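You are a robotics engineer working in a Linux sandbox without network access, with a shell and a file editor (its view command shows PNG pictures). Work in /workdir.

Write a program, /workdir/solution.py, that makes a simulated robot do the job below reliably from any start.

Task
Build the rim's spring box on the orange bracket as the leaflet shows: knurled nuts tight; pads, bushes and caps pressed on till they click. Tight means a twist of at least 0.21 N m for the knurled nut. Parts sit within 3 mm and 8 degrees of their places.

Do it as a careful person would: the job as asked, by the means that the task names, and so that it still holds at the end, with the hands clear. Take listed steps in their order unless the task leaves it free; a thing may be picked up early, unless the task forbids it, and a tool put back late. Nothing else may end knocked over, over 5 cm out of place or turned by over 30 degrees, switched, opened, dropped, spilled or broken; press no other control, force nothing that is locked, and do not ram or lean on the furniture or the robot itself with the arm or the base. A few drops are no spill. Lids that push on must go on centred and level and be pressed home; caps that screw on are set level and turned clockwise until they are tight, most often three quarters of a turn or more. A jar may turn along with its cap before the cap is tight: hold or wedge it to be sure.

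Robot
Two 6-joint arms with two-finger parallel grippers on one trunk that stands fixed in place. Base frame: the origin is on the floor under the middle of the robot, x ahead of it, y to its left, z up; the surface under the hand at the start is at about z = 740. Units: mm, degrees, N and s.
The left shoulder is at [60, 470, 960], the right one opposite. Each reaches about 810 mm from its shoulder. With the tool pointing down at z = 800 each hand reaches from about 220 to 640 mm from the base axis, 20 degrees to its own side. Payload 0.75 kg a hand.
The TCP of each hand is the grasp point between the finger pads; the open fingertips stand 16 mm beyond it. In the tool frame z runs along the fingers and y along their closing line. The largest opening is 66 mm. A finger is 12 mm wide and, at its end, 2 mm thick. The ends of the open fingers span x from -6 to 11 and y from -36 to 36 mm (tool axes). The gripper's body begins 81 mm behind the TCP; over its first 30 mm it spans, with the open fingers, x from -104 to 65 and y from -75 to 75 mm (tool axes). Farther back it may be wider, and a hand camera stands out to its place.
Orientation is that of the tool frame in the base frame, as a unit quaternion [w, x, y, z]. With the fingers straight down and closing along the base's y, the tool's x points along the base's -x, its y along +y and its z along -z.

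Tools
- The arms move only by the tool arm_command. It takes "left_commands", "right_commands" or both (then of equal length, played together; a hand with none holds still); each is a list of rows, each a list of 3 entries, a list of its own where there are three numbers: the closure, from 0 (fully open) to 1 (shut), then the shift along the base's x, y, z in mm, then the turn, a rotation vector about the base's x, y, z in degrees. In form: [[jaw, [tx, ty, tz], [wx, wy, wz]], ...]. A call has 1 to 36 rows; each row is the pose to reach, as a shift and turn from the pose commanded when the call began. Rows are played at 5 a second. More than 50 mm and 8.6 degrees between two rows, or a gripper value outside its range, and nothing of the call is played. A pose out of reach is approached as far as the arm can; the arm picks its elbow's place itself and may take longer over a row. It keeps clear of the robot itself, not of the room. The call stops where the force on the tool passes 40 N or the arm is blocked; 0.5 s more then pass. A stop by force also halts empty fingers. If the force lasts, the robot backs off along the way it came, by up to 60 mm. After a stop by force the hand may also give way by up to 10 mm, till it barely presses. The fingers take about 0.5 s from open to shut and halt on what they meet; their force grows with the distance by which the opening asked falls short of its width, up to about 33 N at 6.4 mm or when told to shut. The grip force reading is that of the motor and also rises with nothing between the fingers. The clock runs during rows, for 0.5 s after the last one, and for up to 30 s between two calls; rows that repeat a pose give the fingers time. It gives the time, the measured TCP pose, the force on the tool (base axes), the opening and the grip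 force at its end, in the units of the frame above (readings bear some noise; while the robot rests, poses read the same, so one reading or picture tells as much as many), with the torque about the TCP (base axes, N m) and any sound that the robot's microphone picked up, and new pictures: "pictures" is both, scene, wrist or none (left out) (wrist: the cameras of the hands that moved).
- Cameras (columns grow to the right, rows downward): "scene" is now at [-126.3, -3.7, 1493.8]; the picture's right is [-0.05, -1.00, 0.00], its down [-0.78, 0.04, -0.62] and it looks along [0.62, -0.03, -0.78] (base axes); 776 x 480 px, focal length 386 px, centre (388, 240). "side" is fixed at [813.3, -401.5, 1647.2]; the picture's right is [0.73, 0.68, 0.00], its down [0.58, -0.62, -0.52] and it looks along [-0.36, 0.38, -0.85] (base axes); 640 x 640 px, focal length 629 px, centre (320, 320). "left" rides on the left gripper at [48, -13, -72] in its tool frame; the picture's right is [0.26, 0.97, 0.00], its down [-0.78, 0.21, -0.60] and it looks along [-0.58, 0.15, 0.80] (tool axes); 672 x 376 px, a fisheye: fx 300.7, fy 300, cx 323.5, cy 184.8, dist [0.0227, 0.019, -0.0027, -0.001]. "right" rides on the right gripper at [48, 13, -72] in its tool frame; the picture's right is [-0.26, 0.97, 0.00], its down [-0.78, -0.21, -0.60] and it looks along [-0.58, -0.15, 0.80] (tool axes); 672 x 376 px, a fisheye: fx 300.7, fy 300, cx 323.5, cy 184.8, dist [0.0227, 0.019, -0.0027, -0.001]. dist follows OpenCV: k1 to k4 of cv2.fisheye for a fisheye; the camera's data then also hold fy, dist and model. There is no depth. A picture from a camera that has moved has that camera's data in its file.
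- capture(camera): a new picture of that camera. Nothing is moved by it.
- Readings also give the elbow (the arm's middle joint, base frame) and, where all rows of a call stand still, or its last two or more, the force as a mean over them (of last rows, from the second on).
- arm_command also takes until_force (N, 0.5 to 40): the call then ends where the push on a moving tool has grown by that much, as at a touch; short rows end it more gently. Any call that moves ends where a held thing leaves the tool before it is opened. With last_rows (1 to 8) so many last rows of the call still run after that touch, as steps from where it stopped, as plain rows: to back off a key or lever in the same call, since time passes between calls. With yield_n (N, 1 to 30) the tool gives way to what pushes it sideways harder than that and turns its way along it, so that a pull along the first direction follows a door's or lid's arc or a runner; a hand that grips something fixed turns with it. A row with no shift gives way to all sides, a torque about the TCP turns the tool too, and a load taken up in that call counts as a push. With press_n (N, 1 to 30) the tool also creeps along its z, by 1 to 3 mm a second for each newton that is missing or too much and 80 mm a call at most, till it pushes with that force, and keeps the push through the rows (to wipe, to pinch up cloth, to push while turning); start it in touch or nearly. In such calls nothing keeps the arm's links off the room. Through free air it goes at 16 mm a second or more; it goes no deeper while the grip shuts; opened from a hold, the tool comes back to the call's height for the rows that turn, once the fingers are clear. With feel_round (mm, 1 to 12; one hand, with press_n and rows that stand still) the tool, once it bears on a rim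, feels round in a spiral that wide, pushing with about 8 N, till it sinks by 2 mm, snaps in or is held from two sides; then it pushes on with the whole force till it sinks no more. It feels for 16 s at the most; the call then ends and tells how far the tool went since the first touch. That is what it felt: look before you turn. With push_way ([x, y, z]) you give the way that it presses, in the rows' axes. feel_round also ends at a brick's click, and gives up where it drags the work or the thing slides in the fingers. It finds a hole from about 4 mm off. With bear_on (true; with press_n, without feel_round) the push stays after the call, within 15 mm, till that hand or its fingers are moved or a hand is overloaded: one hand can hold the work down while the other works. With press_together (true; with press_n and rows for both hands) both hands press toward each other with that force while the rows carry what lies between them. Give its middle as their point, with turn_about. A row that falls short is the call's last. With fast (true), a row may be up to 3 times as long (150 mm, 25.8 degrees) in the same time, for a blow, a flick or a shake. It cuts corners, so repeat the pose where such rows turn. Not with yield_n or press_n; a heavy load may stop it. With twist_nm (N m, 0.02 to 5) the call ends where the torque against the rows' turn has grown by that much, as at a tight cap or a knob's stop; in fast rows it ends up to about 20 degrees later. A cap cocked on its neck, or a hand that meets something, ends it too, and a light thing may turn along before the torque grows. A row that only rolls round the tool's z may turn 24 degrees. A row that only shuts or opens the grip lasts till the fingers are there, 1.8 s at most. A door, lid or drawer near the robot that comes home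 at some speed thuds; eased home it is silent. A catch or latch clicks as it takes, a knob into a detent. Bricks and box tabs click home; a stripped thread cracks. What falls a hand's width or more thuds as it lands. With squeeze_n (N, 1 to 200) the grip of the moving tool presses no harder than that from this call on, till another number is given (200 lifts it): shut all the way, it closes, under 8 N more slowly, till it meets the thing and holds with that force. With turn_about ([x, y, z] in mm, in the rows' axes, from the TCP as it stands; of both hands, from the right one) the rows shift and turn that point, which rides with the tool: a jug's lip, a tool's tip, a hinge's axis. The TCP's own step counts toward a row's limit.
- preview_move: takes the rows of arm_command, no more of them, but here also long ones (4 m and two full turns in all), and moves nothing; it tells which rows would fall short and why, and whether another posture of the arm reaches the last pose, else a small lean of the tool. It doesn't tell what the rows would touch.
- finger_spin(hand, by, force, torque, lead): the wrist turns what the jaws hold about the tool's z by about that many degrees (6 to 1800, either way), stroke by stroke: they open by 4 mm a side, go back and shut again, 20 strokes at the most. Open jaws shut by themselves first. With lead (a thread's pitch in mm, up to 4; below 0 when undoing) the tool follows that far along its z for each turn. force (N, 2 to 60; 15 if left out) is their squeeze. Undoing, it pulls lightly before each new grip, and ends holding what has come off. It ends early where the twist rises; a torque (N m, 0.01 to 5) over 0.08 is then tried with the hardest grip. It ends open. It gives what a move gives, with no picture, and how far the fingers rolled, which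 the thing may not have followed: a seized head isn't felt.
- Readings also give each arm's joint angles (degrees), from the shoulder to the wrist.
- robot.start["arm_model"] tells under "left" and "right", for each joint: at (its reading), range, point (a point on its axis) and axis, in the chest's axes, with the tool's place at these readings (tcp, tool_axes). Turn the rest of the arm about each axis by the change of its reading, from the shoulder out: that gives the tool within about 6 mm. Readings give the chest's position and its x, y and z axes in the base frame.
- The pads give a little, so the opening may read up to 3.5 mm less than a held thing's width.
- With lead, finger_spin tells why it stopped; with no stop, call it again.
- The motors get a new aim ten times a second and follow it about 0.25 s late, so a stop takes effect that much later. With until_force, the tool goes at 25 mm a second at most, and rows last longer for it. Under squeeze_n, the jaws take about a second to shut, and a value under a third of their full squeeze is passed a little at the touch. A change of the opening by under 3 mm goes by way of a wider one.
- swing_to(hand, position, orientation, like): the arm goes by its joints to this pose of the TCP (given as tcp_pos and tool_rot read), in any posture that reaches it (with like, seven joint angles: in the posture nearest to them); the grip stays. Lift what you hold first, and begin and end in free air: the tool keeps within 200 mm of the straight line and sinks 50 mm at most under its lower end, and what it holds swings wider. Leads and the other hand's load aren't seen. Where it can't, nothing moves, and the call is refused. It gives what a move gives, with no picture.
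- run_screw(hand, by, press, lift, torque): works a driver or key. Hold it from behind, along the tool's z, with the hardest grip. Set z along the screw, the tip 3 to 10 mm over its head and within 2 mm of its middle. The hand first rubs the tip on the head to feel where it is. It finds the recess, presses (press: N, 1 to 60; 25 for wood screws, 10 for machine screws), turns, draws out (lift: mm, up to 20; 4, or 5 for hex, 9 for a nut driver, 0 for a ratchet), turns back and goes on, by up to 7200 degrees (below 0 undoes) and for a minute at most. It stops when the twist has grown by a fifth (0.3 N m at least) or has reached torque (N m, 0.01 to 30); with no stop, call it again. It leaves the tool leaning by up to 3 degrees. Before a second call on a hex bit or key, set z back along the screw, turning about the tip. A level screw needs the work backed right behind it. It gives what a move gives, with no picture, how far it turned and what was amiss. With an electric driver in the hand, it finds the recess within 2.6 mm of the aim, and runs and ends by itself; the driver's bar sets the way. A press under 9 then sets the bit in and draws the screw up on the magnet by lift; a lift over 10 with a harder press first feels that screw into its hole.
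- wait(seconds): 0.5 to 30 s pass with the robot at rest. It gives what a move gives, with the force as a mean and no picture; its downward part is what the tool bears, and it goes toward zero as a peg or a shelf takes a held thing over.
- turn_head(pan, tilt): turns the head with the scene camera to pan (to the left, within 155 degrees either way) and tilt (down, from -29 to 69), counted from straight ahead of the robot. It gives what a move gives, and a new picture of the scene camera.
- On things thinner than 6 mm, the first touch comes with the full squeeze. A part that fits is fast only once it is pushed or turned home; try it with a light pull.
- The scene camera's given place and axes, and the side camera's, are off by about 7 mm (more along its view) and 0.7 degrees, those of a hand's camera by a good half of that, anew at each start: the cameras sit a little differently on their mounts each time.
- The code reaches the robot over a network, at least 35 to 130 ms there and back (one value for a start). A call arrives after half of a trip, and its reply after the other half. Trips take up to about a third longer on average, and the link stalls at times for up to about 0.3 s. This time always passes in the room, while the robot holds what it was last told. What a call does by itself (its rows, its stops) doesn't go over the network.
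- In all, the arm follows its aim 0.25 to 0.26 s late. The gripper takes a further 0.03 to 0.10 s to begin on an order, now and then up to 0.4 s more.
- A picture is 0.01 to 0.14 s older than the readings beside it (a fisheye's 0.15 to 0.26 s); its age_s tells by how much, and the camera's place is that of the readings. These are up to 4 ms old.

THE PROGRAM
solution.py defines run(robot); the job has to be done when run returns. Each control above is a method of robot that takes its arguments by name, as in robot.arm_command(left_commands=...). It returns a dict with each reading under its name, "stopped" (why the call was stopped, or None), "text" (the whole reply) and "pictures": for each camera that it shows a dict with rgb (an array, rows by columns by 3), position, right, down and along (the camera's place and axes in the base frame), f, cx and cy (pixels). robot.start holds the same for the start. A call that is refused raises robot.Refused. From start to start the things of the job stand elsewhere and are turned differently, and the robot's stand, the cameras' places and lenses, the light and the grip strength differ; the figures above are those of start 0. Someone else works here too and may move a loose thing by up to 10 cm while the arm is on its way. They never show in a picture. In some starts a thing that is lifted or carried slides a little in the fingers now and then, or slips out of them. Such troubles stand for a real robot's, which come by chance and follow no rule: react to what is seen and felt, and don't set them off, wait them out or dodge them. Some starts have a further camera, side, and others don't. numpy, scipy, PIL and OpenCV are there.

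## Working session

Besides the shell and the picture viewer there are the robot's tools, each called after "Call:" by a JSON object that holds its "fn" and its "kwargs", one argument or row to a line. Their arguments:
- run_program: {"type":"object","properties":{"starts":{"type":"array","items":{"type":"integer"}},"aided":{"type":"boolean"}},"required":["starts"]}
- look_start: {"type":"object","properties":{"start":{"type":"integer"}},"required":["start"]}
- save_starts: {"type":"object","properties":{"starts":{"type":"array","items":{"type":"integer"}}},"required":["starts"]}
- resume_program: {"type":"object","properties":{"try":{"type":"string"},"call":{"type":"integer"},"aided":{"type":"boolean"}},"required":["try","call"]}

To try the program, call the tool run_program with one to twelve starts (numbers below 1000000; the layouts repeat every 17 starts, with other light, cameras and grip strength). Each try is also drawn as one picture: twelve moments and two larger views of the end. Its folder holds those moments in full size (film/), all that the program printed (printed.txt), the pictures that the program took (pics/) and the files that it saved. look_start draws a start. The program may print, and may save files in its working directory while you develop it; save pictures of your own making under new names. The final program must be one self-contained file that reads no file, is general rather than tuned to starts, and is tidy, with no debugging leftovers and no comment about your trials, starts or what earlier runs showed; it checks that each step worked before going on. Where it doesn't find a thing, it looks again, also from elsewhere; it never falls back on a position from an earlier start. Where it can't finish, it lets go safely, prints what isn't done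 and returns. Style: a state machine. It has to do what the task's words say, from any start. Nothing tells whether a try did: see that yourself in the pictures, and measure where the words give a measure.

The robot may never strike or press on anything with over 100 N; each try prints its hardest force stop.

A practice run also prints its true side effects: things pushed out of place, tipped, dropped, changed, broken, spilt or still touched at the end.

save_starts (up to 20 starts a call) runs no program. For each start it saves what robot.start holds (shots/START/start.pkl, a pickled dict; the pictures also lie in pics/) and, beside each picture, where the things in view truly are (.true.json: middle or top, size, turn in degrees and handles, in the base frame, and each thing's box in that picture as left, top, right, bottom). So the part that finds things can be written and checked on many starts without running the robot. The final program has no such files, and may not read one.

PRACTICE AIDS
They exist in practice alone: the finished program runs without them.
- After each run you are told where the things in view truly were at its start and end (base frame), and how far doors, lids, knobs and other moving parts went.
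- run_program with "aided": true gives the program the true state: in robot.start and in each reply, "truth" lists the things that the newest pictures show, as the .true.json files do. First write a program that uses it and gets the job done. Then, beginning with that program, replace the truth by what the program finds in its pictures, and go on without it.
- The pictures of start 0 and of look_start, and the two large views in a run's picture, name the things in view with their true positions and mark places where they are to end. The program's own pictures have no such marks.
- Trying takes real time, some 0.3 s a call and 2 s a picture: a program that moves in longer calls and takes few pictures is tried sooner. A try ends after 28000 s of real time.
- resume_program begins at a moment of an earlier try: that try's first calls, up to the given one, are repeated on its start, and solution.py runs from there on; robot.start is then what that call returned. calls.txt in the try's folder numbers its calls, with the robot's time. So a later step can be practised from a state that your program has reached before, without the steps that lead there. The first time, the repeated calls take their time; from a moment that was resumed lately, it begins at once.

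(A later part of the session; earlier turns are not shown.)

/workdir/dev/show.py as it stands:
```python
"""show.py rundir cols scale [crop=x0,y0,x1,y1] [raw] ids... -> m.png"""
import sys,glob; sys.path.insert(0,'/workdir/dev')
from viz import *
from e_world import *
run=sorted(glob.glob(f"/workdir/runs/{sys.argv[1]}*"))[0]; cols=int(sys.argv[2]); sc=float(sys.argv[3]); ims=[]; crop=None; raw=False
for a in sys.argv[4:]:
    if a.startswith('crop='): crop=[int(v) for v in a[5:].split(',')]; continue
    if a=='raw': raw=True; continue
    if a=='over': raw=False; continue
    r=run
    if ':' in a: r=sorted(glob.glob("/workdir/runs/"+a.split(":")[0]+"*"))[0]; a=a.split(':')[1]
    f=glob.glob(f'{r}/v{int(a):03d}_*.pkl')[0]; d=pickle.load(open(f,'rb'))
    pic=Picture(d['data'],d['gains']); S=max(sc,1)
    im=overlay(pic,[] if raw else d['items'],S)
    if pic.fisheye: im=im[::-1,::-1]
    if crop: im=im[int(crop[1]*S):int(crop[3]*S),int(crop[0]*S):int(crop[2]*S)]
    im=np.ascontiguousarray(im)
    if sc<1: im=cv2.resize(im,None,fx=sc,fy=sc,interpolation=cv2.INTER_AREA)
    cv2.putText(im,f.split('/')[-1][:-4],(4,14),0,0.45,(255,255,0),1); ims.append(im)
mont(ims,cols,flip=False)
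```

```bash
cd /workdir && cat src/i_machine.py; cat src/e_world.py
```

```text
from h_steps import *  #dev
import traceback, time  #dev

# ----------------------------------------------------------------------------
# The state machine
# ----------------------------------------------------------------------------

State = Enum('State', 'START SURVEY NEXT BRING FETCH REGRASP FIT FIX SECURE CHECK RECOVER SEARCH FINISH DONE')
MOST_SETBACKS, MOST_DRAGS = 11, 4


class Attempt:
    """How the present step has gone so far."""

    def __init__(self):
        self.part = None
        self.seat = None            # the entry, turned to suit the hand, once the part has been brought there
        self.last_place = None
        self.maybe_seated = self.on_seat = self.released = self.searched = self.laid = False
        self.setbacks = self.drags = self.checks = self.unseen = 0


class Assembly:
    """Works through the leaflet. Each state is a method that gives the next state."""

    def __init__(self, robot):
        self.job = Job(robot)
        self.world = self.job.world
        self.steps = leaflet()
        self.now = Attempt()
        self.spots = {}
        self.calibrated = False

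    @property
    def step(self):
        return self.steps[0]

    @property
    def hand(self):
        return self.job.hands[self.step.side]

    def is_astray(self, place):
        """Whether a place of the bracket is too far from where the present step is done."""
        spot = self.spots[self.step.spot]
        miss = place[:2, 3] - spot[:2]
        if not self.world.part('rocker').fitted:
            return length(miss) > 10 or abs(heading(place)) > 5
        return length(miss) > 25 or miss @ unit(spot[:2] - SHOULDERS['right'][:2]) > 15 or abs(heading(place)) > 10

    def bracket_was_shoved(self):
        return self.now.drags < MOST_DRAGS and any(map(self.is_astray, self.job.bracket_places()))

    def run(self, state=State.START):
        trouble = None
        while state is not State.DONE:
            log('====', state.name, self.steps[0].name if self.steps else '')  #dev
            try:
                state = getattr(self, state.name.lower())()
            except (Trouble, ValueError, LookupError, cv2.error) as error:
                log('TROUBLE', error if isinstance(error, Trouble) else traceback.format_exc())  #dev
                trouble = error
                print(f'Setback in {state.name}: {error}')
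                self.now.setbacks += 1
                self.now.maybe_seated &= not (state is State.SECURE and isinstance(error, Missing))
                given_up = self.now.setbacks > MOST_SETBACKS or not self.steps
                state = State.DONE if state is State.FINISH else State.FINISH if given_up else State.RECOVER
        for doubt in self.job.doubts:
            print('Perhaps not done:', doubt)
        if self.steps:
            print(f'Not done, since {trouble}:', ', '.join(step.name for step in self.steps))
        log('END cpu', round(time.process_time()))  #dev

    def start(self):
        for hand in self.job.hands.values():
            hand.opening = FULL_OPENING
            hand.park()
        for hand in self.job.hands.values():
            hand.calibrate()
        self.calibrated = True
        return State.SURVEY

    def survey(self):
        self.job.survey()
        return State.NEXT

    def next(self):
        """See that the bracket stands where the step is done, and choose the part."""
        ckpt(self, 19 - len(self.steps))  #dev
        if not self.steps:
            return State.FINISH
        spot = self.spots.setdefault(self.step.spot, free_spot(self.world, self.step.spot))
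        if self.bracket_was_shoved():
            return State.SURVEY
        if self.now.drags < MOST_DRAGS:
            if self.is_astray(self.world.places['bracket']):
                return State.BRING
            if spot[0] < self.step.spot[0] + 20 and self.step.is_cramped(self.job):
                self.spots[self.step.spot] = spot + (14, 0, 0)
                return State.BRING
        self.now.part = self.now.part or self.world.part(self.step.name)
        return State.FETCH if self.now.part.site else State.SEARCH

    def bring(self):
        self.now.drags += 1
        for hand in self.job.hands.values():
            hand.park()
        self.job.drag(self.spots[self.step.spot])
        return State.SURVEY

    def fetch(self):
        job, step, now, hand, part = self.job, self.step, self.now, self.hand, self.now.part
        now.seat, now.maybe_seated = None, now.on_seat
        step.prepare(job, hand, part)
        job.get_bearing(hand, part.site, carry(part.pose @ part.kind.holds[0][0], TIP))
        hold, pose, cost = choose_hold(self.world, hand, part, part.kind.holds, step.entry, step.rise)
        log('hold', part.name, 'tool', rotvec((pose @ hold)[:3, :3] @ pointing(0).T), round(cost, 0))  #dev
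        if cost > (BEARABLE_COST if part.strayed else 2 * BEARABLE_COST):
            return State.REGRASP
        part.pose = pose
        job.pick(hand, part, hold)
        if now.on_seat:
            now.seat = frame(step.seat[:3, 3], pose[:3, :3])
            return State.FIX
        step.lift(job, hand)
        return State.FIT

    def regrasp(self):
        """Lay a part that cannot be taken to its seat as it lies in a handier place or attitude."""
        job, step, part = self.job, self.step, self.now.part
        self.now.setbacks += 1
        for hand in job.hands.values():
            job.come_clear(hand)
            hand.park()
        if not part.kind.is_round or self.now.setbacks > MOST_SETBACKS:
            raise Trouble(f'the {part.name} is out of reach')

        def onward(pose):
            return choose_hold(self.world, self.hand, Part(part.name, 'table', pose), part.kind.holds, step.entry, step.rise)[2]

        hand, hold, berth, last_hold = plan_regrasp(self.world, list(job.hands.values()), part, onward)
        part.pose = best_approach(self.world, hand, part.site, part, part.pose, hold)[0]
        job.pick(hand, part, hold)
        hand.rise(30)
        job.lay_down(hand, [berth], last_hold)
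        self.now.last_place, self.now.laid = berth[:3, 3], True
        return State.SEARCH

    def fit(self):
        job, step, now = self.job, self.step, self.now
        step.steady(job)
        job.link.clicked, now.maybe_seated, now.released, now.unseen = False, True, False, 0
        now.seat = job.carry_to(self.hand, step.entry, step.rise)
        job.engage(self.hand, now.seat, step.rise, step.nose, step.bite, step.patience)
        return State.FIX

    def fix(self):
        self.step.fix(self.job, self.hand, self.now.seat)
        self.now.on_seat = self.now.released = True
        return State.SECURE

    def secure(self):
        self.step.secure(self.job, self.hand, self.now.part)
        return State.CHECK

    def check(self):
        """Look whether the part sits on its seat, and go on to the next step if it does."""
        step, now = self.step, self.now
        now.checks += 1
        self.hand.rise()
        off = self.job.inspect(self.hand, now.part, step.seat, (-6, 6))
        if off is None and not now.searched:
            now.unseen += 1
            now.maybe_seated = now.unseen < 3
            raise Missing(f'the {step.name} is not on its seat')
        if off is None or not step.is_home(self.job, off):
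            log('CHECK DOUBTS', step.name, off)  #dev
            if off is not None and now.checks < 6:
                return self.mend(off)
            self.job.doubts.append(f'a {step.name} is not seen to be home')
        now.part.site, now.part.pose, now.part.fitted = 'bracket', step.seat, True
        self.job.link.clicked = False
        self.steps.pop(0)
        self.now = Attempt()
        return State.NEXT

    def mend(self, off):
        """The state in which a part that stands so far off its seat is dealt with."""
        part, self.now.on_seat = self.now.part, True
        part.site, part.pose = 'bracket', self.step.seat @ frame(off * UP)
        return State.FETCH if self.step.needs_taking(self.job, off) else State.SECURE

    def recover(self):
        """After a setback: try again with a part that is still held, else get the hands clear and search."""
        job, step, now, part = self.job, self.step, self.now, self.now.part
        ckpt(self, f'trouble{job.link.calls}')  #dev
        for hand in job.hands.values():
            keep('trouble_' + hand.side, hand.photograph(), []) if not hand.parked else 0  #dev
            hand.relax()
            if hand.holding:
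                if job.link.clicked and now.seat is not None:
                    return State.FIX
                if now.seat is not None:
                    job.withdraw(hand, now.seat, step.rise)
                now.on_seat = False
                worth_a_try = now.setbacks % step.tries and not (part.name == 'pin' and self.bracket_was_shoved())
                if hand is self.hand and (worth_a_try or not part.kind.is_round):
                    return State.FIT
                step.put_aside(job, hand, part)
                now.maybe_seated, now.laid = False, True
            elif hand.load:
                self.give_up_load(hand)
        if part and part.site:
            now.last_place = self.world.on_table(part.site, part.pose, part)
        for hand in job.hands.values():
            job.come_clear(hand)
        if now.on_seat and now.maybe_seated and self.bracket_was_shoved() and part.name != 'rocker':
            part.site = None
            return State.SURVEY
        return State.SEARCH if part else State.SURVEY if self.calibrated else State.START

    def give_up_load(self, hand):
        """The fingers have shut. A washer may still hang edgewise in them, so it is let go just over the table."""
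        part = hand.load
        self.now.last_place = hand.pose[:3, 3] * [1, 1, 0]
        if part.name == 'washer' and not self.now.laid:
            self.now.laid = True
            self.job.lay_down(hand, berths(self.world, part), DANGLING_HOLD)
        else:
            part.site = hand.load = None

    def search(self):
        """Find the step's part again: on its seat, if it has been there, or wherever it has got to."""
        job, step, now, hand, part = self.job, self.step, self.now, self.hand, self.now.part
        laid, now.laid = now.laid and part.site, False
        if laid and (not part.strayed or job.confirm(part, part.site, part.pose)):
            return State.NEXT
        if part.site not in (None, 'rocker') and not (now.maybe_seated or part.strayed) and job.still_there(part):
            return State.NEXT
        now.on_seat, part.site = False, None
        if now.maybe_seated:
            job.come_over(hand, step.seat)
            now.maybe_seated = now.setbacks < 8
            off = job.inspect(hand, part, step.seat, step.span, now.released)
            if off is not None:
                now.maybe_seated = True
                return self.mend(off)
        if part.name == 'rocker':
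            part.site, part.pose = 'rocker', frame()
            return State.SURVEY
        if job.hunt(part, now.last_place):
            return State.NEXT
        if now.searched or not now.released:
            now.setbacks += 2
            raise Missing(f'the {part.name} is nowhere to be seen')
        now.searched = now.maybe_seated = True
        job.come_over(hand, step.seat)
        job.look(hand, 'bracket', 30)
        return self.mend(0.0)

    def finish(self):
        """Put down what is still held, and bring the hands clear."""
        for hand in self.job.hands.values():
            hand.relax()
            if hand.holding:
                if self.now.seat is not None:
                    self.job.withdraw(hand, self.now.seat, self.step.rise)
                self.job.lay_down(hand, berths(self.world, hand.load))
            hand.load = None
            self.job.come_clear(hand)
            hand.park()
        keep('end', self.world.head_picture(0, 48), [])  #dev
        return State.DONE


def run(robot):
    Assembly(robot).run()
from d_arm import *  #dev

# ----------------------------------------------------------------------------
# Where things are
# ----------------------------------------------------------------------------

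Find = namedtuple('Find', 'score proof pose rest')


class Part:
    """A small part: the site that it lies on or is fitted to, and its pose there.

    shunned holds the tool's poses in which the fingers have failed to take it, and
    origin the site and pose from which they last did.
    """

    def __init__(self, name, site, pose):
        self.name, self.kind, self.site, self.pose = name, KINDS[name], site, pose
        self.fitted = self.strayed = False
        self.shunned, self.origin = [], (site, pose)


def top_view(picture, paint, height, cell):
    """Likeness to a paint on a level grid over the table, from -0.5 to 0.5 and 0 where unseen; and the grid."""
    xs, ys = np.arange(252, 860, cell), np.arange(-540, 541, cell)
    grid = np.stack(np.meshgrid(xs, ys, [TABLE_Z + height], indexing='ij'), -1)[:, :, 0]
    pixels = picture.project(carry(inv(picture.told), grid))
    return (sample(picture.likeness(paint), pixels) - 0.5) * np.float32(picture.shows(pixels)), grid


def find_slab(picture, slab, taken):
    """Best place for a site's base plate in the head's picture, away from the plates already taken."""
    cell, border = 4, 14
    low, high = slab.corners.min(0), slab.corners.max(0)
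    view, grid = top_view(picture, slab.paint, high[2], cell)
    for other in taken:
        flat = carry(inv(other.pose), grid) * [1, 1, 0] + UP
        view[other.distance(flat) < 8] = -0.5
    span = np.arange(-42, 43) * cell
    patch = np.stack(np.meshgrid(span, span, [1.0], indexing='ij'), -1)[:, :, 0]
    best = (-np.inf, None)
    for angle in range(-60, 61, 3):
        local = patch @ rot(z=angle)
        outside = np.maximum(low - local, local - high)[..., :2].max(-1)
        inner, ring = outside < 0, (outside > 2) & (outside < border)
        score = cv2.filter2D(view, -1, np.float32(inner / inner.sum() - ring / ring.sum()),
                             borderType=cv2.BORDER_CONSTANT)
        peak = np.unravel_index(np.argmax(score), score.shape)
        if score[peak] > best[0]:
            best = (score[peak], frame((*grid[peak][:2], TABLE_Z), rot(z=angle)))
    return best


class World:
    """The sites (bracket, rocker, trays, rack) as the head sees them, and the parts on them."""

    def __init__(self, link):
        self.link = link
        self.gains = grey_gains(link.latest['pictures']['scene']['rgb'])
        self.places = {'table': frame(TABLE_Z * UP)}
        self.parts = [Part(name, kind.tray, slot) for name, kind in KINDS.items() for slot in kind.slots]

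    def solids(self, site, without=None):
        solids = list(SITE_SHAPES[site])
        for part in self.parts:
            if part.site == site and part is not without:
                solids += placed(part.kind.solids, part.pose)
        return solids

    def part(self, name):
        """The next part of some name that is to be fitted, or else the last one that was."""
        return min((part for part in self.parts if part.name == name), key=lambda part: part.fitted)

    def seen_from(self, site, other):
        return inv(self.places[site]) @ self.places[other]

    def on_table(self, site, pose, part):
        """The middle of a part that has some pose at a site, in the table's frame."""
        return carry(self.seen_from('table', site) @ pose, part.kind.height / 2 * UP)

    def scene(self, views, without=None):
        """All known solids, in a frame in which views gives each site's pose."""
        solids = [solid for site, view in views.items() for solid in placed(self.solids(site, without), view)]
        return solids + placed(ROOM, views['table'] @ inv(self.places['table']))

    def around(self, site, without=None):
        """All known solids in one site's frame."""
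        return self.scene({other: self.seen_from(site, other) for other in self.places}, without)

    def head_picture(self, pan, tilt):
        self.link.call('turn_head', pan=pan, tilt=tilt)
        return Picture(self.link.call('capture', camera='scene')['pictures']['scene'], self.gains)

    def survey(self, picture):
        """Find the sites in a picture of the head's; gives those that are missing."""
        taken, missing, platform = [], [], placed(ROOM[1:], inv(picture.told) @ frame((20, 0, 0)))
        for site in SITE_SHAPES:
            shape = self.solids(site)
            if not shape or site == 'table':
                continue
            score, place = find_slab(picture, shape[0], taken)
            if score < 0.3:
                missing.append(site)
                continue
            fit = Fit(picture, shape, inv(picture.told) @ place, (6, 6, 0, 0, 0, 4), platform, (4, 3, 2), step=4.0)
            self.places[site] = picture.told @ fit.pose
            taken += placed(shape[:1], self.places[site])
            log('survey', site, self.places[site][:2, 3], round(heading(self.places[site]), 1), round(score, 2), round(fit.share, 2))  #dev
        keep('survey', picture, [(self.solids(s), inv(picture.told) @ p) for s, p in self.places.items() if self.solids(s)])  #dev
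        return missing

    def bearing(self, hand, site):
        if site not in hand.bearings:
            hand.bearings[site] = Bearing(shifted(self.places[site], hand.offset), hand.skew)
        return hand.bearings[site]

    def expect(self, hand, site):
        """A site's pose in the frame of a hand's camera, by the readings."""
        return hand.mount @ inv(self.bearing(hand, site).local(hand.pose))

    def sight(self, hand, site, picture, doubt=3.0):
        """Fit a site to a hand's picture and learn from it; gives the site's pose in the camera's frame.

        doubt is how far (mm) the site may be from where the hand expects it.
        """
        bearing, read = self.bearing(hand, site), hand.pose
        solids = self.solids(site)
        hiders = hand.in_view()
        expected = self.expect(hand, site)
        if site == 'table':
            return expected
        for doubt in sorted({doubt, max(doubt, 8.0), max(doubt, 30.0)}):
            steps = np.linspace(-doubt, doubt, 2 * int(np.ceil(doubt / 2.5)) + 1)
            turns = (0,) if doubt < 10 else (-9, -6, -3, 0, 3, 6, 9)
            moves = [frame((x, y, 0), rot(z=a)) for a in turns for x in steps for y in steps]
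            start = expected if doubt < 5 else best_guess(picture, solids, expected, moves, hiders, step=6.0)[0]
            fit = Fit(picture, solids, expected, doubt * np.array([0.5, 0.5, 0.3, 0.1, 0.1, 0.2]), hiders,
                      reaches=(8, 5, 3, 3) if doubt < 10 else (16, 12, 8, 5, 3, 3), start=start)
            if fit.backing > 0.67 or (fit.share > (0.65 if doubt < 5 else 0.5) and fit.count > min(4 * doubt, 50)):
                break
        else:
            log('sight failed', site, fit.share, fit.count, keep('lost ' + site, picture, [(solids, fit.pose, hiders)], expected=expected))  #dev
            return None
        log('  sight', site, untwist(inv(expected) @ fit.pose), 'share', round(fit.share, 2), fit.count, keep(site, picture, [(solids, fit.pose, hiders)], read=read, mount=hand.mount, gap=hand.gap))  #dev
        fresh = not bearing.known
        bearing.learn(read, inv(fit.pose) @ hand.mount)
        hand.skew = bearing.skew
        hand.offset = np.where([fresh, fresh, True], (bearing.place - self.places[site])[:3, 3], hand.offset)
        hand.bearings.pop('table', None)
        return fit.pose

    def floors(self, site):
        """Points all over the faces on which a part can come to rest at a site."""
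        faces = [((200, -520), (720, 520, 0))] * (site == 'table')
        faces += [(low, high) for low, high in map(bounds_of, self.solids(site)) if (high - low)[:2].prod() > 8000]
        floors = [np.stack(np.meshgrid(np.arange(low[0], high[0], 5), np.arange(low[1], high[1], 5), high[2]), -1).reshape(-1, 3)
                  for low, high in faces]
        return [points[LABEL.distance(points) > 9] if site == 'bracket' else points for points in floors]

    def leads(self, picture, views, scene, kind, most):
        """Where a picture shows a patch that may be a part of some kind: (score, site, point), best first.

        views holds each site's pose in the camera's frame, and scene all the solids known to be there.
        """
        inner = 0.65 * min(kind.radius, max(kind.height / 2, 0.7 * kind.radius), 6 if kind.height > 100 else 20)
        inner = 0.72 * kind.radius if kind.height < kind.radius / 2 else inner
        outer = min(np.hypot(kind.radius, kind.height / 2), 2 * kind.radius) + 3
        ring = np.array([rot(z=turn)[:2, 0] for turn in range(0, 360, 30)])
        found = []
        for site, view in views.items():
            tuned = picture.tuned(kind.paint, site)
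            for feet in self.floors(site):
                middle = carry(view, feet + min(kind.radius, kind.height / 2) * UP)
                shown = picture.shows(picture.project(middle), 8) & (middle[:, 2] > 0)
                feet, middle = feet[shown], middle[shown]
                if len(feet):
                    distance = np.linalg.norm(middle, axis=1)
                    spokes = ring * (picture.focal[0] / distance)[:, None, None]
                    inside, outside = (picture.project(middle)[:, None] + radius * spokes for radius in (inner, outer))
                    contrast = np.linalg.norm(sample(tuned.rgb, inside) - sample(tuned.rgb, outside), axis=2)
                    score = np.percentile(contrast / (contrast + 25), 30, axis=1) * sample(tuned.likeness(kind.paint), inside).mean(1)
                    best = np.flatnonzero(score > 0.15)
                    free = first_hit(scene, np.zeros(3), unit(middle[best]))[0] > distance[best]
                    free &= clearance(scene, middle[best, None]) > min(kind.height / 2 - 0.5, 4)
                    found += [(score[k], site, feet[k], middle[k]) for k in best[free]]
        leads = []
        for lead in sorted(found, key=lambda lead: -lead[0]):
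            if len(leads) < most and all(length(lead[3] - other[3]) > 25 for other in leads):
                leads.append(lead)
        return [lead[:3] for lead in leads]


def grid(*halves, steps=(1.5, 1.5, 1.5, 3.0, 3.0, 3.0)):
    """Moves that cover so much to each side along and about x, y and z."""
    spans = [np.linspace(-half, half, 2 * int(np.ceil(half / step)) + 1) for half, step in zip(halves, steps)]
    return [twist(v) for v in np.stack(np.meshgrid(*spans), -1).reshape(-1, 6)]


def find_part(picture, solids, pivot, guess, hiders, doubt, slack):
    """Fit a part's solids to a picture; gives its pose in the camera's frame, and the fit.

    pivot is a frame on the part; doubt (how far to search) and slack go by its axes.
    """
    solids = placed(solids, inv(pivot))
    step = 1.0 if len(solids) < 5 else 2.0
    start, _ = best_guess(picture, solids, guess @ pivot, grid(*doubt), hiders, step=1.5 * step, gap=2.5)
    fit = Fit(picture, solids, guess @ pivot, slack, hiders, reaches=(6, 4, 3, 3), step=step, start=start)
    log('  part', untwist(inv(guess @ pivot) @ fit.pose), 'share', round(fit.share, 2), 'cover', round(fit.cover, 2), fit.count, keep('part', picture, [(solids, fit.pose, hiders)], guess=guess, pivot=pivot))  #dev
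    return fit.pose @ inv(pivot), fit


def unevenness(picture, kind, pose):
    """By what share the brightness varies over the middle of a round part's upper end."""
    ring = np.array([rot(z=turn)[:, 0] for turn in range(0, 360, 20)])
    points = np.array([ring * share * kind.radius for share in (0.05, 0.18, 0.3, 0.4, 0.5)]) + kind.height * UP
    low, middle, high = np.percentile(sample(picture.rgb, picture.project(carry(pose, points))).sum(-1), [8, 50, 92])
    return (high - low) / (middle + 30)


def identify(picture, kind, foot, scene):
    """How a part lies best near a point of a level face (a frame in the camera's); gives a score and its pose."""
    sight_line = np.linspace(0, 1, 30)[:, None] * foot[:3, 3]
    hiders = [solid for solid in scene if clearance([solid], sight_line) < 25 + kind.height / 2]
    long = kind.height > 100
    along = max(kind.height / 2 - kind.radius, 0) + 7.5
    moves = [frame((x, y, 0)) for x in np.linspace(-along, along, 15 if along > 9 else 7) for y in np.linspace(-7.5, 7.5, 7)]

    def roughly(rest):
        lying = abs(rest[2, 2]) < 0.5
        level = frame(R=rot(z=np.degrees(np.arctan2(rest[1, 2], rest[0, 2])) * lying))
        base, score = best_guess(picture, placed(kind.solids, inv(level) @ rest), foot @ level, moves, hiders, step=2.5, gap=2.0)
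        return score + (not lying), base, inv(level) @ rest

    def closely(base, rest):
        solids = placed(kind.solids, rest)
        fit = Fit(picture, solids, base, (4, 4, 1.5, 0.3, 0.3, 8), hiders, reaches=(5, 4, 3, 3), step=1.0)
        proof = evidence(picture, solids, fit.pose, hiders) / (2 * np.pi * kind.radius + 2 * kind.height)
        score = fit.share ** (1 + long) * min(fit.cover + 0.4, 1) * min(fit.count / max(kind.height, 30), 1) + 0.3 * proof
        axis = carry(fit.pose @ rest, np.outer(np.linspace(0.2, 0.8, 9), kind.height * UP))
        return Find(score * (clearance(scene, axis) > -1.5), proof, fit.pose @ rest, rest)

    tries = sorted(map(roughly, kind.rests(5 if long else 15)), key=lambda one: -one[0])[:8]
    finds = sorted((closely(base, rest) for _, base, rest in tries), key=lambda find: -find.score)
    best = finds[0]
    if kind.twin or long:
        return best.score, best.pose

    # Which end faces the camera: a cap's closed end is evenly lit, and other parts differ in their inner edges.
    finds.append(closely(best.pose @ inv(best.rest), best.rest @ frame(kind.height * UP, rot(x=180))))
    axis = best.pose[:3, 2] * -np.sign(best.pose[:3, 2] @ best.pose[:3, 3])
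    upper, lower = (max(finds, key=lambda find: find.score + 9 * (way * axis @ find.pose[:3, 2] > 0.8)) for way in (1, -1))
    if kind.closed:
        shows_upper = unevenness(picture, kind, upper.pose) < 0.21
    else:
        shows_upper = upper.score - lower.score + 0.6 * (upper.proof - lower.proof) > -0.05
    return best.score, (upper if shows_upper else lower).pose
```

```bash
cd /workdir && cat src/d_arm.py; ls runs; ls runs/053* 2>/dev/null | head; cat S L
```

```text
from c_kit import *  #dev

# ----------------------------------------------------------------------------
# Arms
# ----------------------------------------------------------------------------

FULL_STRETCH = 596.0
EASY_STRETCH = 585.0
CARRY_Z = TABLE_Z + STUD_TOP + 28
PARKING = {'left': (350.0, 350.0, 1000.0), 'right': (400.0, -350.0, 1000.0)}
# For each joint: by how many degrees its command must lead before it moves, by how many it
# may go in a row, and how soft it is beside the others.
DEAD_BAND = np.array([0.08, 0.95, 0.5, 0.2, 0.25, 0.1])
STRIDE = np.array([5.0, 5.0, 7.0, 9.0, 9.0, 9.0])
SOFTNESS = np.array([1.0, 1.0, 1.0, 3.0, 3.0, 3.0])
SHOULDER = np.array([0.0, 1.0, 0.0, 0.0, 0.0, 0.0])
WRIST = np.array([0.0, 0.0, 0.0, 1.0, 1.0, 1.0])
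ROLL = np.array([0.0, 0.0, 0.0, 0.0, 0.0, 1.0])


class Trouble(Exception):
    """A step did not work out."""


class Link:
    """The robot, its latest readings, and whether it has heard a part click on and not pop off again."""

    def __init__(self, robot):
        self.robot = robot
        self.latest = robot.start
        self.clicked = False
        LINK[0] = self; self.calls = 0  #dev

    def call(self, control, **arguments):
        self.calls += 1  #dev
        if self.latest['time'] > 2800: raise SystemExit('dev cap')  #dev
        try:
            reply = getattr(self.robot, control)(**arguments)
        except self.robot.Refused as refusal:
            raise Trouble(f'{control} was refused: {refusal}') from None
        if reply.get('truth'): TRUTH[0] = reply['truth']  #dev
        if 'time' in reply:
            self.latest = reply
        if said(reply).strip() and control != 'capture': log('SAID', said(reply))  #dev
        for sound in re.findall('snap|click|pop', str(reply.get('heard'))):
            self.clicked = sound != 'pop'
        return reply


class Chain:
    """An arm's six joints, from the model that the robot gives."""

    def __init__(self, model, chest):
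        self.used = np.linalg.norm(model['axis'], axis=1) > 0.5
        self.zero = np.array(model['at'])[self.used]
        self.points = np.array(model['point'])[self.used] + chest
        self.axes = unit(model['axis'])[self.used]
        axes = Rotation.from_matrix(np.transpose(model['tool_axes']))
        self.tool = frame(np.add(model['tcp'], chest), axes.as_matrix())

    def forward(self, angles, point=(0, 0, 0)):
        """The tool's pose, and how one of its points shifts and turns for a degree of each joint."""
        turns = Rotation.from_rotvec(self.axes * (angles - self.zero)[:, None], degrees=True).as_matrix()
        T, pivots, axes = np.eye(4), [], []
        for pivot, axis, R in zip(self.points, self.axes, turns):
            pivots.append(carry(T, pivot))
            axes.append(T[:3, :3] @ axis)
            T = T @ frame(pivot - R @ pivot, R)
        T = T @ self.tool
        return T, np.c_[np.radians(np.cross(axes, carry(T, point) - pivots)), axes].T

    def pose(self, angles):
        return self.forward(angles)[0]

    def solve(self, goal, angles):
        """Joint angles, near those given, that put the tool at goal."""
        for _ in range(30):
            T, slopes = self.forward(angles)
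            step = np.linalg.solve(slopes.T @ slopes + 0.01 * np.eye(6), slopes.T @ offset_of(goal, T))
            angles = angles + step * min(1, 15 / max(np.abs(step).max(), 1e-9))
            if np.abs(step).max() < 0.003:
                break
        return np.r_[angles[:5], wrap(angles[5])]


class Arm:
    """One arm, steered joint by joint in the frame of its own readings.

    Each joint's command leads its goal by the joint's dead band, in the way that it is to go,
    and by its sag, which is learnt from the moves through free air.
    """

    def __init__(self, link, side):
        self.link, self.side = link, side
        self.chain = Chain(link.latest['arm_model'][side], link.latest['chest position'])
        self.opening = FULL_OPENING
        self.load = None
        self.start_afresh()

    def start_afresh(self):
        """Take the measured pose for the commanded one, as the robot does after a stop."""
        self.command, self.sag = self.angles, np.zeros(6)

    def reading(self, name):
        return self.link.latest[f'{self.side}_{name}']

    @property
    def pose(self):
        w, x, y, z = self.reading('tool_rot')
        return frame(self.reading('tcp_pos'), Rotation.from_quat([x, y, z, w]).as_matrix())

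    @property
    def angles(self):
        return self.chain.solve(self.pose, np.array(self.reading('joint angles'))[self.chain.used])

    @property
    def gap(self):
        return self.reading('finger_gap')

    @property
    def jaw(self):
        return float(np.clip(1 - self.opening / FULL_OPENING, 0, 1))

    @property
    def parked(self):
        return length(self.pose[:3, 3] - PARKING[self.side]) < 30

    @property
    def holding(self):
        return self.load is not None and self.gap > max(self.load.kind.width - 4, 2)

    def within_reach(self, T, reach=FULL_STRETCH):
        """T, drawn in toward the shoulder if the arm is too short for it."""
        wrist = T[:3, 3] - HAND_LENGTH * T[:3, 2] - SHOULDERS[self.side]
        excess = length(wrist[:2]) - np.sqrt(max(reach ** 2 - wrist[2] ** 2, 0))
        return shifted(T, -max(excess, 0) * unit(wrist * [1, 1, 0]))

    def over(self, T):
        """An easy pose above T, in which the hand and its load pass over everything on the table."""
        tilt = rotvec(Rotation.align_vectors([-UP], [T[:3, 2]])[0].as_matrix())
        R = rot(*(unit(tilt) * max(length(tilt) - 28, 0))) @ T[:3, :3]
        points = [TIP, *(carry(self.load.pose, corners_of(self.load.kind.solids)) if self.load else [])]
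        height = max(T[2, 3], CARRY_Z - (points @ R[2]).min())
        return self.within_reach(frame((*T[:2, 3], height), R), EASY_STRETCH - 5)

    def play(self, commands, **options):
        """Send a row for each set of joint commands, and more where they lie far apart."""
        rows, last = [], self.command
        for command in commands:
            step = offset_of(self.chain.pose(command), self.chain.pose(last))
            count = int(max(length(step[:3]) / 46, length(step[3:]) / 8.2, *np.abs(command - last) / STRIDE)) + 1
            rows += list(np.linspace(last, command, count + 1)[1:])
            last = command
        while rows:
            count = 36 if np.ptp([row[5] for row in rows]) < 120 else 20
            batch, rows, start = rows[:count], rows[count:], self.chain.pose(self.command)
            steps = [offset_of(self.chain.pose(row), start).tolist() for row in batch]
            sent = {f'{self.side}_commands': [[self.jaw, step[:3], step[3:]] for step in steps]}
            reply = self.link.call('arm_command', **sent, **options)
            log('      play', len(batch), 'cmd', batch[-1], 'q', self.angles, 'sag', self.sag, round(stretch(self.side, self.pose)), self.reading('force'))  #dev
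            self.command = batch[-1]
            if reply['stopped']:
                self.start_afresh()
                raise Trouble(f'the {self.side} arm was {reply["stopped"]}')
            if 'out of reach' in reply['text'] and np.abs(self.angles + self.sag - self.command).max() > 2.5:
                self.start_afresh()
                raise Trouble(f'the {self.side} arm does not reach')

    def drive(self, path, learn):
        """Lead the joints through a list of angles; learn is the share of the miss put down to sag."""
        start = last = self.angles
        lead, commands, moved = self.command - start, [], np.zeros(6, bool)
        for angles in path:
            moving = np.abs(angles - last) > 0.004
            lead = np.where(moving, self.sag + DEAD_BAND * np.sign(angles - last), lead)
            commands.append(angles + lead)
            last, moved = angles, moved | moving
        taken_up = self.command + 0.85 * (commands[0] - path[0] + start - self.command)
        self.play([taken_up, taken_up + 0.3 * (commands[0] - taken_up), *commands, commands[-1]])
        if length(self.reading('force')) < 19:
            self.sag = np.clip(self.sag + learn * moved * np.clip(last - self.angles, -3, 3), -12, 12)

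    def move(self, *stops, pace=36.0, learn=1.0):
        """Go along straight lines through some poses, by at most pace mm a row."""
        last, path = self.pose, [self.angles]
        for stop in stops:
            step = offset_of(stop, last)
            count = int(max(length(step[:3]) / pace, length(step[3:]) / 7)) + 1
            for k in range(count):
                path.append(self.chain.solve(self.within_reach(between(last, stop, (k + 1) / count)), path[-1]))
            last = stop
        self.drive(path[1:], learn)

    def travel(self, goal):
        """Go up, over everything on the table, and come down on a pose."""
        first, last = self.over(self.pose), self.over(goal)
        halfway = self.chain.pose((self.angles + self.chain.solve(last, self.angles)) / 2)
        self.move(shifted(self.pose, (first - self.pose)[2, 3] / 2 * UP), first,
                  frame((first[:3, 3] + last[:3, 3]) / 2, halfway[:3, :3]),
                  last, shifted(goal, (last - goal)[2, 3] / 2 * UP), goal)

    def rise(self, height=40.0):
        self.move(shifted(self.pose, height * UP), pace=10)

    def park(self):
        if not self.parked:
            self.travel(frame(PARKING[self.side], pointing(0)))

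    def trim(self, goal, point, way):
        """Correct the miss of a point of the tool across a way, with the wrist alone.

        The wrist swings back and comes again, since a small step would not break it loose.
        """
        angles = self.angles
        miss = np.r_[carry(goal, point) - carry(self.pose, point), offset_of(goal, self.pose)[3:]]
        weights = block_diag(np.eye(3) - np.outer(way, way), 0.4 * np.eye(3))
        slopes = self.chain.forward(angles, point)[1] * WRIST
        target = angles + np.linalg.lstsq(weights @ slopes, weights @ miss, rcond=None)[0]
        command = target + self.sag + DEAD_BAND * WRIST
        self.play([command - 1.2 * WRIST, command, command])
        self.sag = self.sag + 0.5 * WRIST * (target - self.angles)

    def settle(self, goal, within, short, point=TIP, way=UP):
        """Bring a point of the tool to its goal, within so many mm across a way and short along it."""
        for attempt in range(9):
            miss = carry(self.pose, point) - carry(goal, point)
            across, along = length(np.cross(miss, way)), abs(miss @ way)
            tilt = length(offset_of(goal, self.pose)[3:])
            log('    settle', miss, round(across, 1), round(miss @ way, 1), 'tilt', round(tilt, 1))  #dev
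            ease = 1 + 0.07 * attempt
            if miss @ way > short + 2 and self.reading('force') @ way > 11:
                raise Trouble(f'the {self.side} hand has come down on something')
            if across > 6 or along > short * ease or tilt > 2.2 * ease:
                self.move(*[shifted(goal, 12 * way)] * bool(miss @ way < 10), goal, pace=5, learn=0.7)
            elif across > within * ease:
                self.trim(goal, point, way)
            else:
                return

    def arc(self, point):
        """The way that a point of the tool rises when the shoulder alone moves."""
        slope = self.chain.forward(self.angles, point)[1][:3] @ SHOULDER
        return unit(slope) * np.sign(slope[2])

    def dip(self, depth, point):
        """Lower a point of the tool by the shoulder alone, the surest way to go a few mm."""
        angles = self.angles
        change = -depth * SHOULDER / (self.chain.forward(angles, point)[1][2] @ SHOULDER)
        rest = angles + self.sag + DEAD_BAND * np.sign(change)
        self.play([rest + change * share for share in (-0.2, 0.33, 0.67, 1, 1)])

    def push(self, way, amount, point=TIP):
        """Push harder along a way, by so many mm of the arm's give; gives the force that way."""
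        slopes = way @ self.chain.forward(self.angles, point)[1][:3]
        change = amount * SOFTNESS * slopes / (SOFTNESS * slopes @ slopes)
        self.play([self.command + change * share for share in (0.33, 0.67, 1, 1)])
        return -way @ self.reading('force')

    def feel_round(self, way, force):
        """Push along a way and feel round in a spiral till the load sinks into its seat."""
        rows = {f'{self.side}_commands': [[1.0, [0, 0, 0], [0, 0, 0]]] * 3}
        self.link.call('arm_command', **rows, press_n=force, feel_round=4.5, push_way=way.tolist())
        self.start_afresh()

    def roll(self, angle, pace=21.0, **options):
        """Turn the last joint alone to an angle, by pace degrees a row; gives why it stopped, if it did."""
        while abs(angle - self.command[5]) > 0.01:
            turn = float(np.clip(angle - self.command[5], -min(160, 30 * pace), min(160, 30 * pace)))
            axis = self.chain.forward(self.command)[1][3:] @ ROLL
            shares = [*np.linspace(0, 1, int(abs(turn) / pace) + 2)[1:], 1]
            rows = [[self.jaw, [0, 0, 0], (axis * turn * share).tolist()] for share in shares]
            stopped = self.link.call('arm_command', **{f'{self.side}_commands': rows}, **options)['stopped']
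            log('      roll', round(turn), 'q', self.angles, self.reading('torque'), self.reading('force'), self.gap)  #dev
            if stopped:
                self.start_afresh()
                return stopped
            self.command = self.command + turn * ROLL
        return None

    def true_up(self):
        """Learn the true axis of the commanded pose, so that a roll leaves the other joints at rest.

        The wrist's joints show how the tool sways in a half turn through free air.
        """
        self.travel(self.within_reach(frame(self.pose[:3, 3] * [1, 1, 0] + (CARRY_Z + 30) * UP, pointing(0)), 500))
        back = self.command[5]
        for end in (90, -90, 90):
            self.roll(-end)
            angles, first = self.angles, self.chain.pose(self.command)
            self.roll(end)
            sway, second = (self.angles - angles)[3:5], self.chain.pose(self.command)
            slopes = np.linalg.inv(self.chain.forward(self.command)[1])[3:5, 3:] @ (second - first)[:3, :2]
            tilt = np.linalg.solve(slopes, sway)
            command = self.chain.solve(second @ frame(R=rot(*tilt)), self.command)
            self.sag, self.command = self.sag + command - self.command, command
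            log('true up', sway, tilt.round(2).tolist(), self.sag)  #dev
            if length(sway) < 0.4:
                break
        self.roll(back)

    def relax(self, share=1.0):
        """Stay where the arm is, and give up some share of what it pushes with."""
        self.play(list(np.linspace(self.command, self.command + share * (self.angles + self.sag - self.command), 4)[1:]))

    def jaws(self, opening, rows=3, **options):
        self.opening = opening
        self.play([self.command] * rows, **options)


class Hand(Arm):
    """An arm with its camera, what it holds, and what it knows of where things are."""

    def __init__(self, link, side):
        super().__init__(link, side)
        data = link.latest['pictures'][side]
        self.gains = grey_gains(data['rgb'])
        self.told_mount = inv(Picture(data, self.gains).told) @ self.pose
        self.mount = self.told_mount
        self.skew = np.eye(3)
        self.offset = np.zeros(3)
        self.bearings = {}

    def photograph(self):
        return Picture(self.link.call('capture', camera=self.side)['pictures'][self.side], self.gains)

    def fingers_in_view(self):
        return placed(fingers(self.gap), self.mount)

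    def in_view(self):
        """The fingers and what they hold, in the camera's frame."""
        held = placed(self.load.kind.solids, self.mount @ self.load.pose) if self.load else []
        return self.fingers_in_view() + held

    def calibrate(self):
        """Find the camera's colour cast from the table, and how it really sits from the outline of the open fingers."""
        for roll in (0, 40, -80):
            if roll:
                self.roll(self.command[5] + roll)
            data = self.photograph().data
            self.gains = grey_gains(data['rgb'])
            if self.find_fingers(Picture(data, self.gains)):
                return

    def find_fingers(self, picture):
        shape = fingers(FULL_OPENING)
        moves = [frame((x, y, z)) for x in range(-12, 13, 2) for y in range(-10, 11, 2) for z in range(-14, 15, 2)]
        guess, _ = best_guess(picture, shape[:2], self.told_mount, moves, placed(shape[2:], self.told_mount))
        fit = Fit(picture, shape[:2], guess, (5, 5, 5, 0.35, 0.35, 0.35), placed(shape[2:], guess),
                  reaches=(8, 6, 4, 3), step=1.0)
        self.mount = fit.pose
        log(self.side, 'mount', untwist(inv(self.told_mount) @ fit.pose), round(fit.share, 2), keep('cal', picture, [(shape, fit.pose)]))  #dev
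        return fit.share > 0.75


class Bearing:
    """How one hand's readings relate to a site: where it stands, and how the tool is skewed there."""

    def __init__(self, place, skew):
        self.place, self.skew, self.first = place, skew, None

    @property
    def known(self):
        return self.first is not None

    def local(self, read):
        return inv(self.place) @ frame(read[:3, 3], self.skew @ read[:3, :3])

    def read(self, local):
        T = self.place @ local
        T[..., :3, :3] = self.skew.T @ T[..., :3, :3]
        return T

    def learn(self, read, local):
        """Take in that the tool is at local while it reads as read."""
        whole = local[:3, :3] @ read[:3, :3].T
        turn = heading(self.skew) - heading(whole)
        trusted = not self.known and abs(wrap(heading(self.place) + heading(whole))) < 11
        level = rot(z=heading(self.place) if trusted else turn)
        self.skew = level @ whole
        self.place = frame(read[:3, 3] - level @ local[:3, 3], level)
        self.first = self.first if self.known else self.place
002_start1
003_start0
004_start0
005_start0
006_start0
007_start0
008_start0
008_start1
009_start0
009_start10
010_start0
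011_start0
012_start0
013_start0
014_start0
014_start1
014_start2
015_start0
016_start0
017_start0
018_start0
019_start0
020_start0
021_start0
022_start0
023_start0
024_start0
025_start0
026_start0
027_start0
028_start0
029_start0
030_start0
031_start0
032_start0
033_start0
034_start0
035_start0
036_start0
037_start0
037_start1
037_start2
037_start3
037_start4
037_start5
037_start6
037_start7
038_start0
039_start0
040_start0
041_start0
042_start0
043_start0
043_start1
043_start10
043_start11
043_start2
043_start3
043_start4
043_start5
043_start6
043_start7
043_start8
043_start9
044_start0
044_start1
044_start10
044_start11
044_start2
044_start3
044_start4
044_start5
044_start6
044_start7
044_start8
044_start9
045_start0
045_start1
045_start12
045_start13
045_start14
045_start15
045_start16
045_start2
045_start4
045_start5
045_start7
045_start9
046_start13
046_start14
046_start2
046_start4
047_start18
047_start19
047_start20
047_start21
047_start22
047_start23
047_start24
047_start25
047_start27
047_start28
047_start30
047_start31
048_start102
048_start104
048_start105
048_start107
048_start108
048_start110
048_start111
048_start112
048_start114
048_start116
048_start117
048_start118
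049_start200
049_start201
049_start202
049_start203
049_start204
049_start205
049_start206
049_start207
049_start208
049_start209
049_start210
049_start211
050_start202
051_start212
051_start213
051_start214
051_start215
051_start216
051_start217
051_start218
051_start219
051_start220
051_start221
051_start222
051_start223
052_start300
052_start301
052_start302
052_start303
052_start304
052_start305
052_start306
052_start307
052_start308
052_start309
053_start310
053_start311
053_start312
053_start313
053_start314
053_start315
053_start316
053_start317
053_start318
runs/053_start310:
calls.txt
film
film.png
log.txt
pics
printed.txt
solution.py
v001_cal.pkl
v002_cal.pkl
#!/bin/bash
# S run : one-line summary of each start
for d in $(ls -d /workdir/runs/$1*|sort -V); do echo "$(basename $d) steps=$(grep -E 'CKPT [0-9]+ ' $d/log.txt|tail -1|awk '{print $(NF-2)}') $(grep -E 'TROUBLE|Error|DOUBTS' $d/log.txt | sed 's/^\[ *\([0-9]*\)[.0-9]* #\([0-9]*\)\]/#\2/; s/TROUBLE //; s/; the commanded.*//; s/stopped: stopped in row//' | cut -c1-${W:-95} | head -${N:-6} | tr '\n' '|')"; done
#!/bin/bash
# L run [from-pattern] [grep -v pattern]
f=$(ls -d /workdir/runs/$1*|head -1)/log.txt
sed -n "/${2:-.}/,\$p" $f | sed 's/ spread \[[^]]*\]//; s/  */ /g; s/\[ /[/g; s/ \]/]/g; s/^\[[0-9.]* #\([0-9]*\)\]/\1/' | grep -Ev "${3:-NOTHING}|^ *File|^ *~|^ *\^" | cut -c1-${W:-150}
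```

```bash
cd /workdir && ls runs/053_start311 | grep -E "v23[0-9]|v24[0-9]"; W=160 ./L 053_start311 "==== NEXT pin cap" "play|settle" | head -40; python3 dev/show.py 053_start311 2 1 233 234 235 237
```

```text
v230_part.pkl
v231_part.pkl
v232_bracket.pkl
v233_bracket.pkl
v234_bracket.pkl
v235_lost_bracket.pkl
v236_trouble_left.pkl
v237_trouble_right.pkl
v238_survey.pkl
v239_head.pkl
v240_bracket.pkl
v241_hunt.pkl
v242_bracket.pkl
v243_hunt.pkl
v244_bracket.pkl
v245_hunt.pkl
v246_bracket.pkl
v247_bracket.pkl
v248_part.pkl
v249_part.pkl
403 ==== NEXT pin cap
403 ==== FETCH pin cap
405 sight rack [3.8 7.5 -6.1 -0.1 0. 0.9] share 0.91 301 v216_rack
407 sight rack [4.8 -2.6 6. 0.5 0.4 0.2] share 0.74 260 v217_rack
407 part [0.3 -0.3 -0.1 0.2 -0. -0.7] share 0.68 cover 0.71 75 v218_part
409 sight rack [-0.8 0.7 -1. 0. 0.1 -0.1] share 0.78 262 v219_rack
409 part [-0.1 -0.1 -0.1 0.2 -0. -0.7] share 0.65 cover 0.74 65 v220_part
411 gap 16.4 21.0
411 off [-0.4 0.9 -0.1]
412 sight rack [-0.5 1. -1.1 -0. 0.1 -0.4] share 0.84 206 v221_rack
412 off [0.2 1.8 1.]
412 part [0.2 0. 0. 0. 0. -0.] share 0.33 cover 0.5 39 v222_part
412 part [-0.2 -0. -0. 0. -0. 0.] share 0.39 cover 0.49 46 v223_part
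412 in hand pin cap [-0.2 -0. -0. 0. -0. 0.] 0.39
416 laid [1.2 -1.4 0.9 -0.5 0.6 0.2] [-6.1, -7.9, 6.5]
422 sight bracket [0.3 -0. 0.3 0.1 -0.3 -0.] share 0.88 463 v224_bracket
423 sight bracket [0. 0. 0.1 -0. -0. 0.] share 0.88 463 v225_bracket
423 part [1.2 -0.2 -4.3 0.3 1.5 0.] share 0.31 cover 0.61 45 v226_part
423 part [2.1 -0.5 8.3 0.2 1. 0.] share 0.42 cover 0.64 66 v227_part
423 part [-0.2 -0. 1.1 0. 0. -0.] share 0.3 cover 0.72 43 v228_part
423 part [-1. 0.3 1.2 -0. 0.1 0.] share 0.39 cover 0.76 49 v229_part
423 part [-1. 0.3 -9.8 0. 0.1 0.] share 0.38 cover 0.77 45 v230_part
423 part [-0.3 0.1 4.9 -0. -0.1 -0.] share 0.68 cover 0.53 52 v231_part
423 INSPECT pin [-0.3 0.1 0.2 -0. -0.1 -0.] 0.68 0.53 TRUE [276.0,-16.0,771.0]T90
429 sight bracket [-1. 1.9 0.4 0.4 0.1 -0.1] share 0.91 219 v232_bracket
431 sight bracket [0.4 -0.6 0.2 -0.1 0.2 0.2] share 0.9 227 v233_bracket
431 push pin [1.3 2.8 -1.] [-2.4, -6.0, 2.1] TRUE [276.0,-16.0,771.0]T90
433 sight bracket [-3. 2.1 -2. -0. 0.3 -0.6] share 0.87 400 v234_bracket
435 sight failed bracket 0.43359375 222 v235_lost_bracket
435 TROUBLE the bracket is not where it was
435 ==== RECOVER pin cap
443 ==== SEARCH pin cap
447 survey bracket [320.8 -10.] 1.1 0.75 0.82
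447 survey right tray [505.5 -245.] -20.6 0.72 0.91
447 survey left tray [467.2 269.9] -14.8 0.73 0.85
447 survey rack [686.2 -224.] 2.1 0.75 0.93
447 HUNT pin cap [451.5 -9.9 9.] [(0.59, [455.0, -10.0, 0.0])] v239_head
449 sight bracket [-2.8 -11.1 -2.5 -0.5 -0.7 0.1] share 1.0 81 v240_bracket
449 LOOK FOR pin cap [455. -10. 0.] 125 [(np.float64(0.99), 'table', [452.0, -7.0, 9.0], [-0.6, 0.8, -0.0])] TRUE [458.0,-16.0,749.0]T90 v241_hunt
451 sight bracket [2.1 3.8 0.6 -1.1 -0.6 0.1] share 0.79 236 v242_bracket
```

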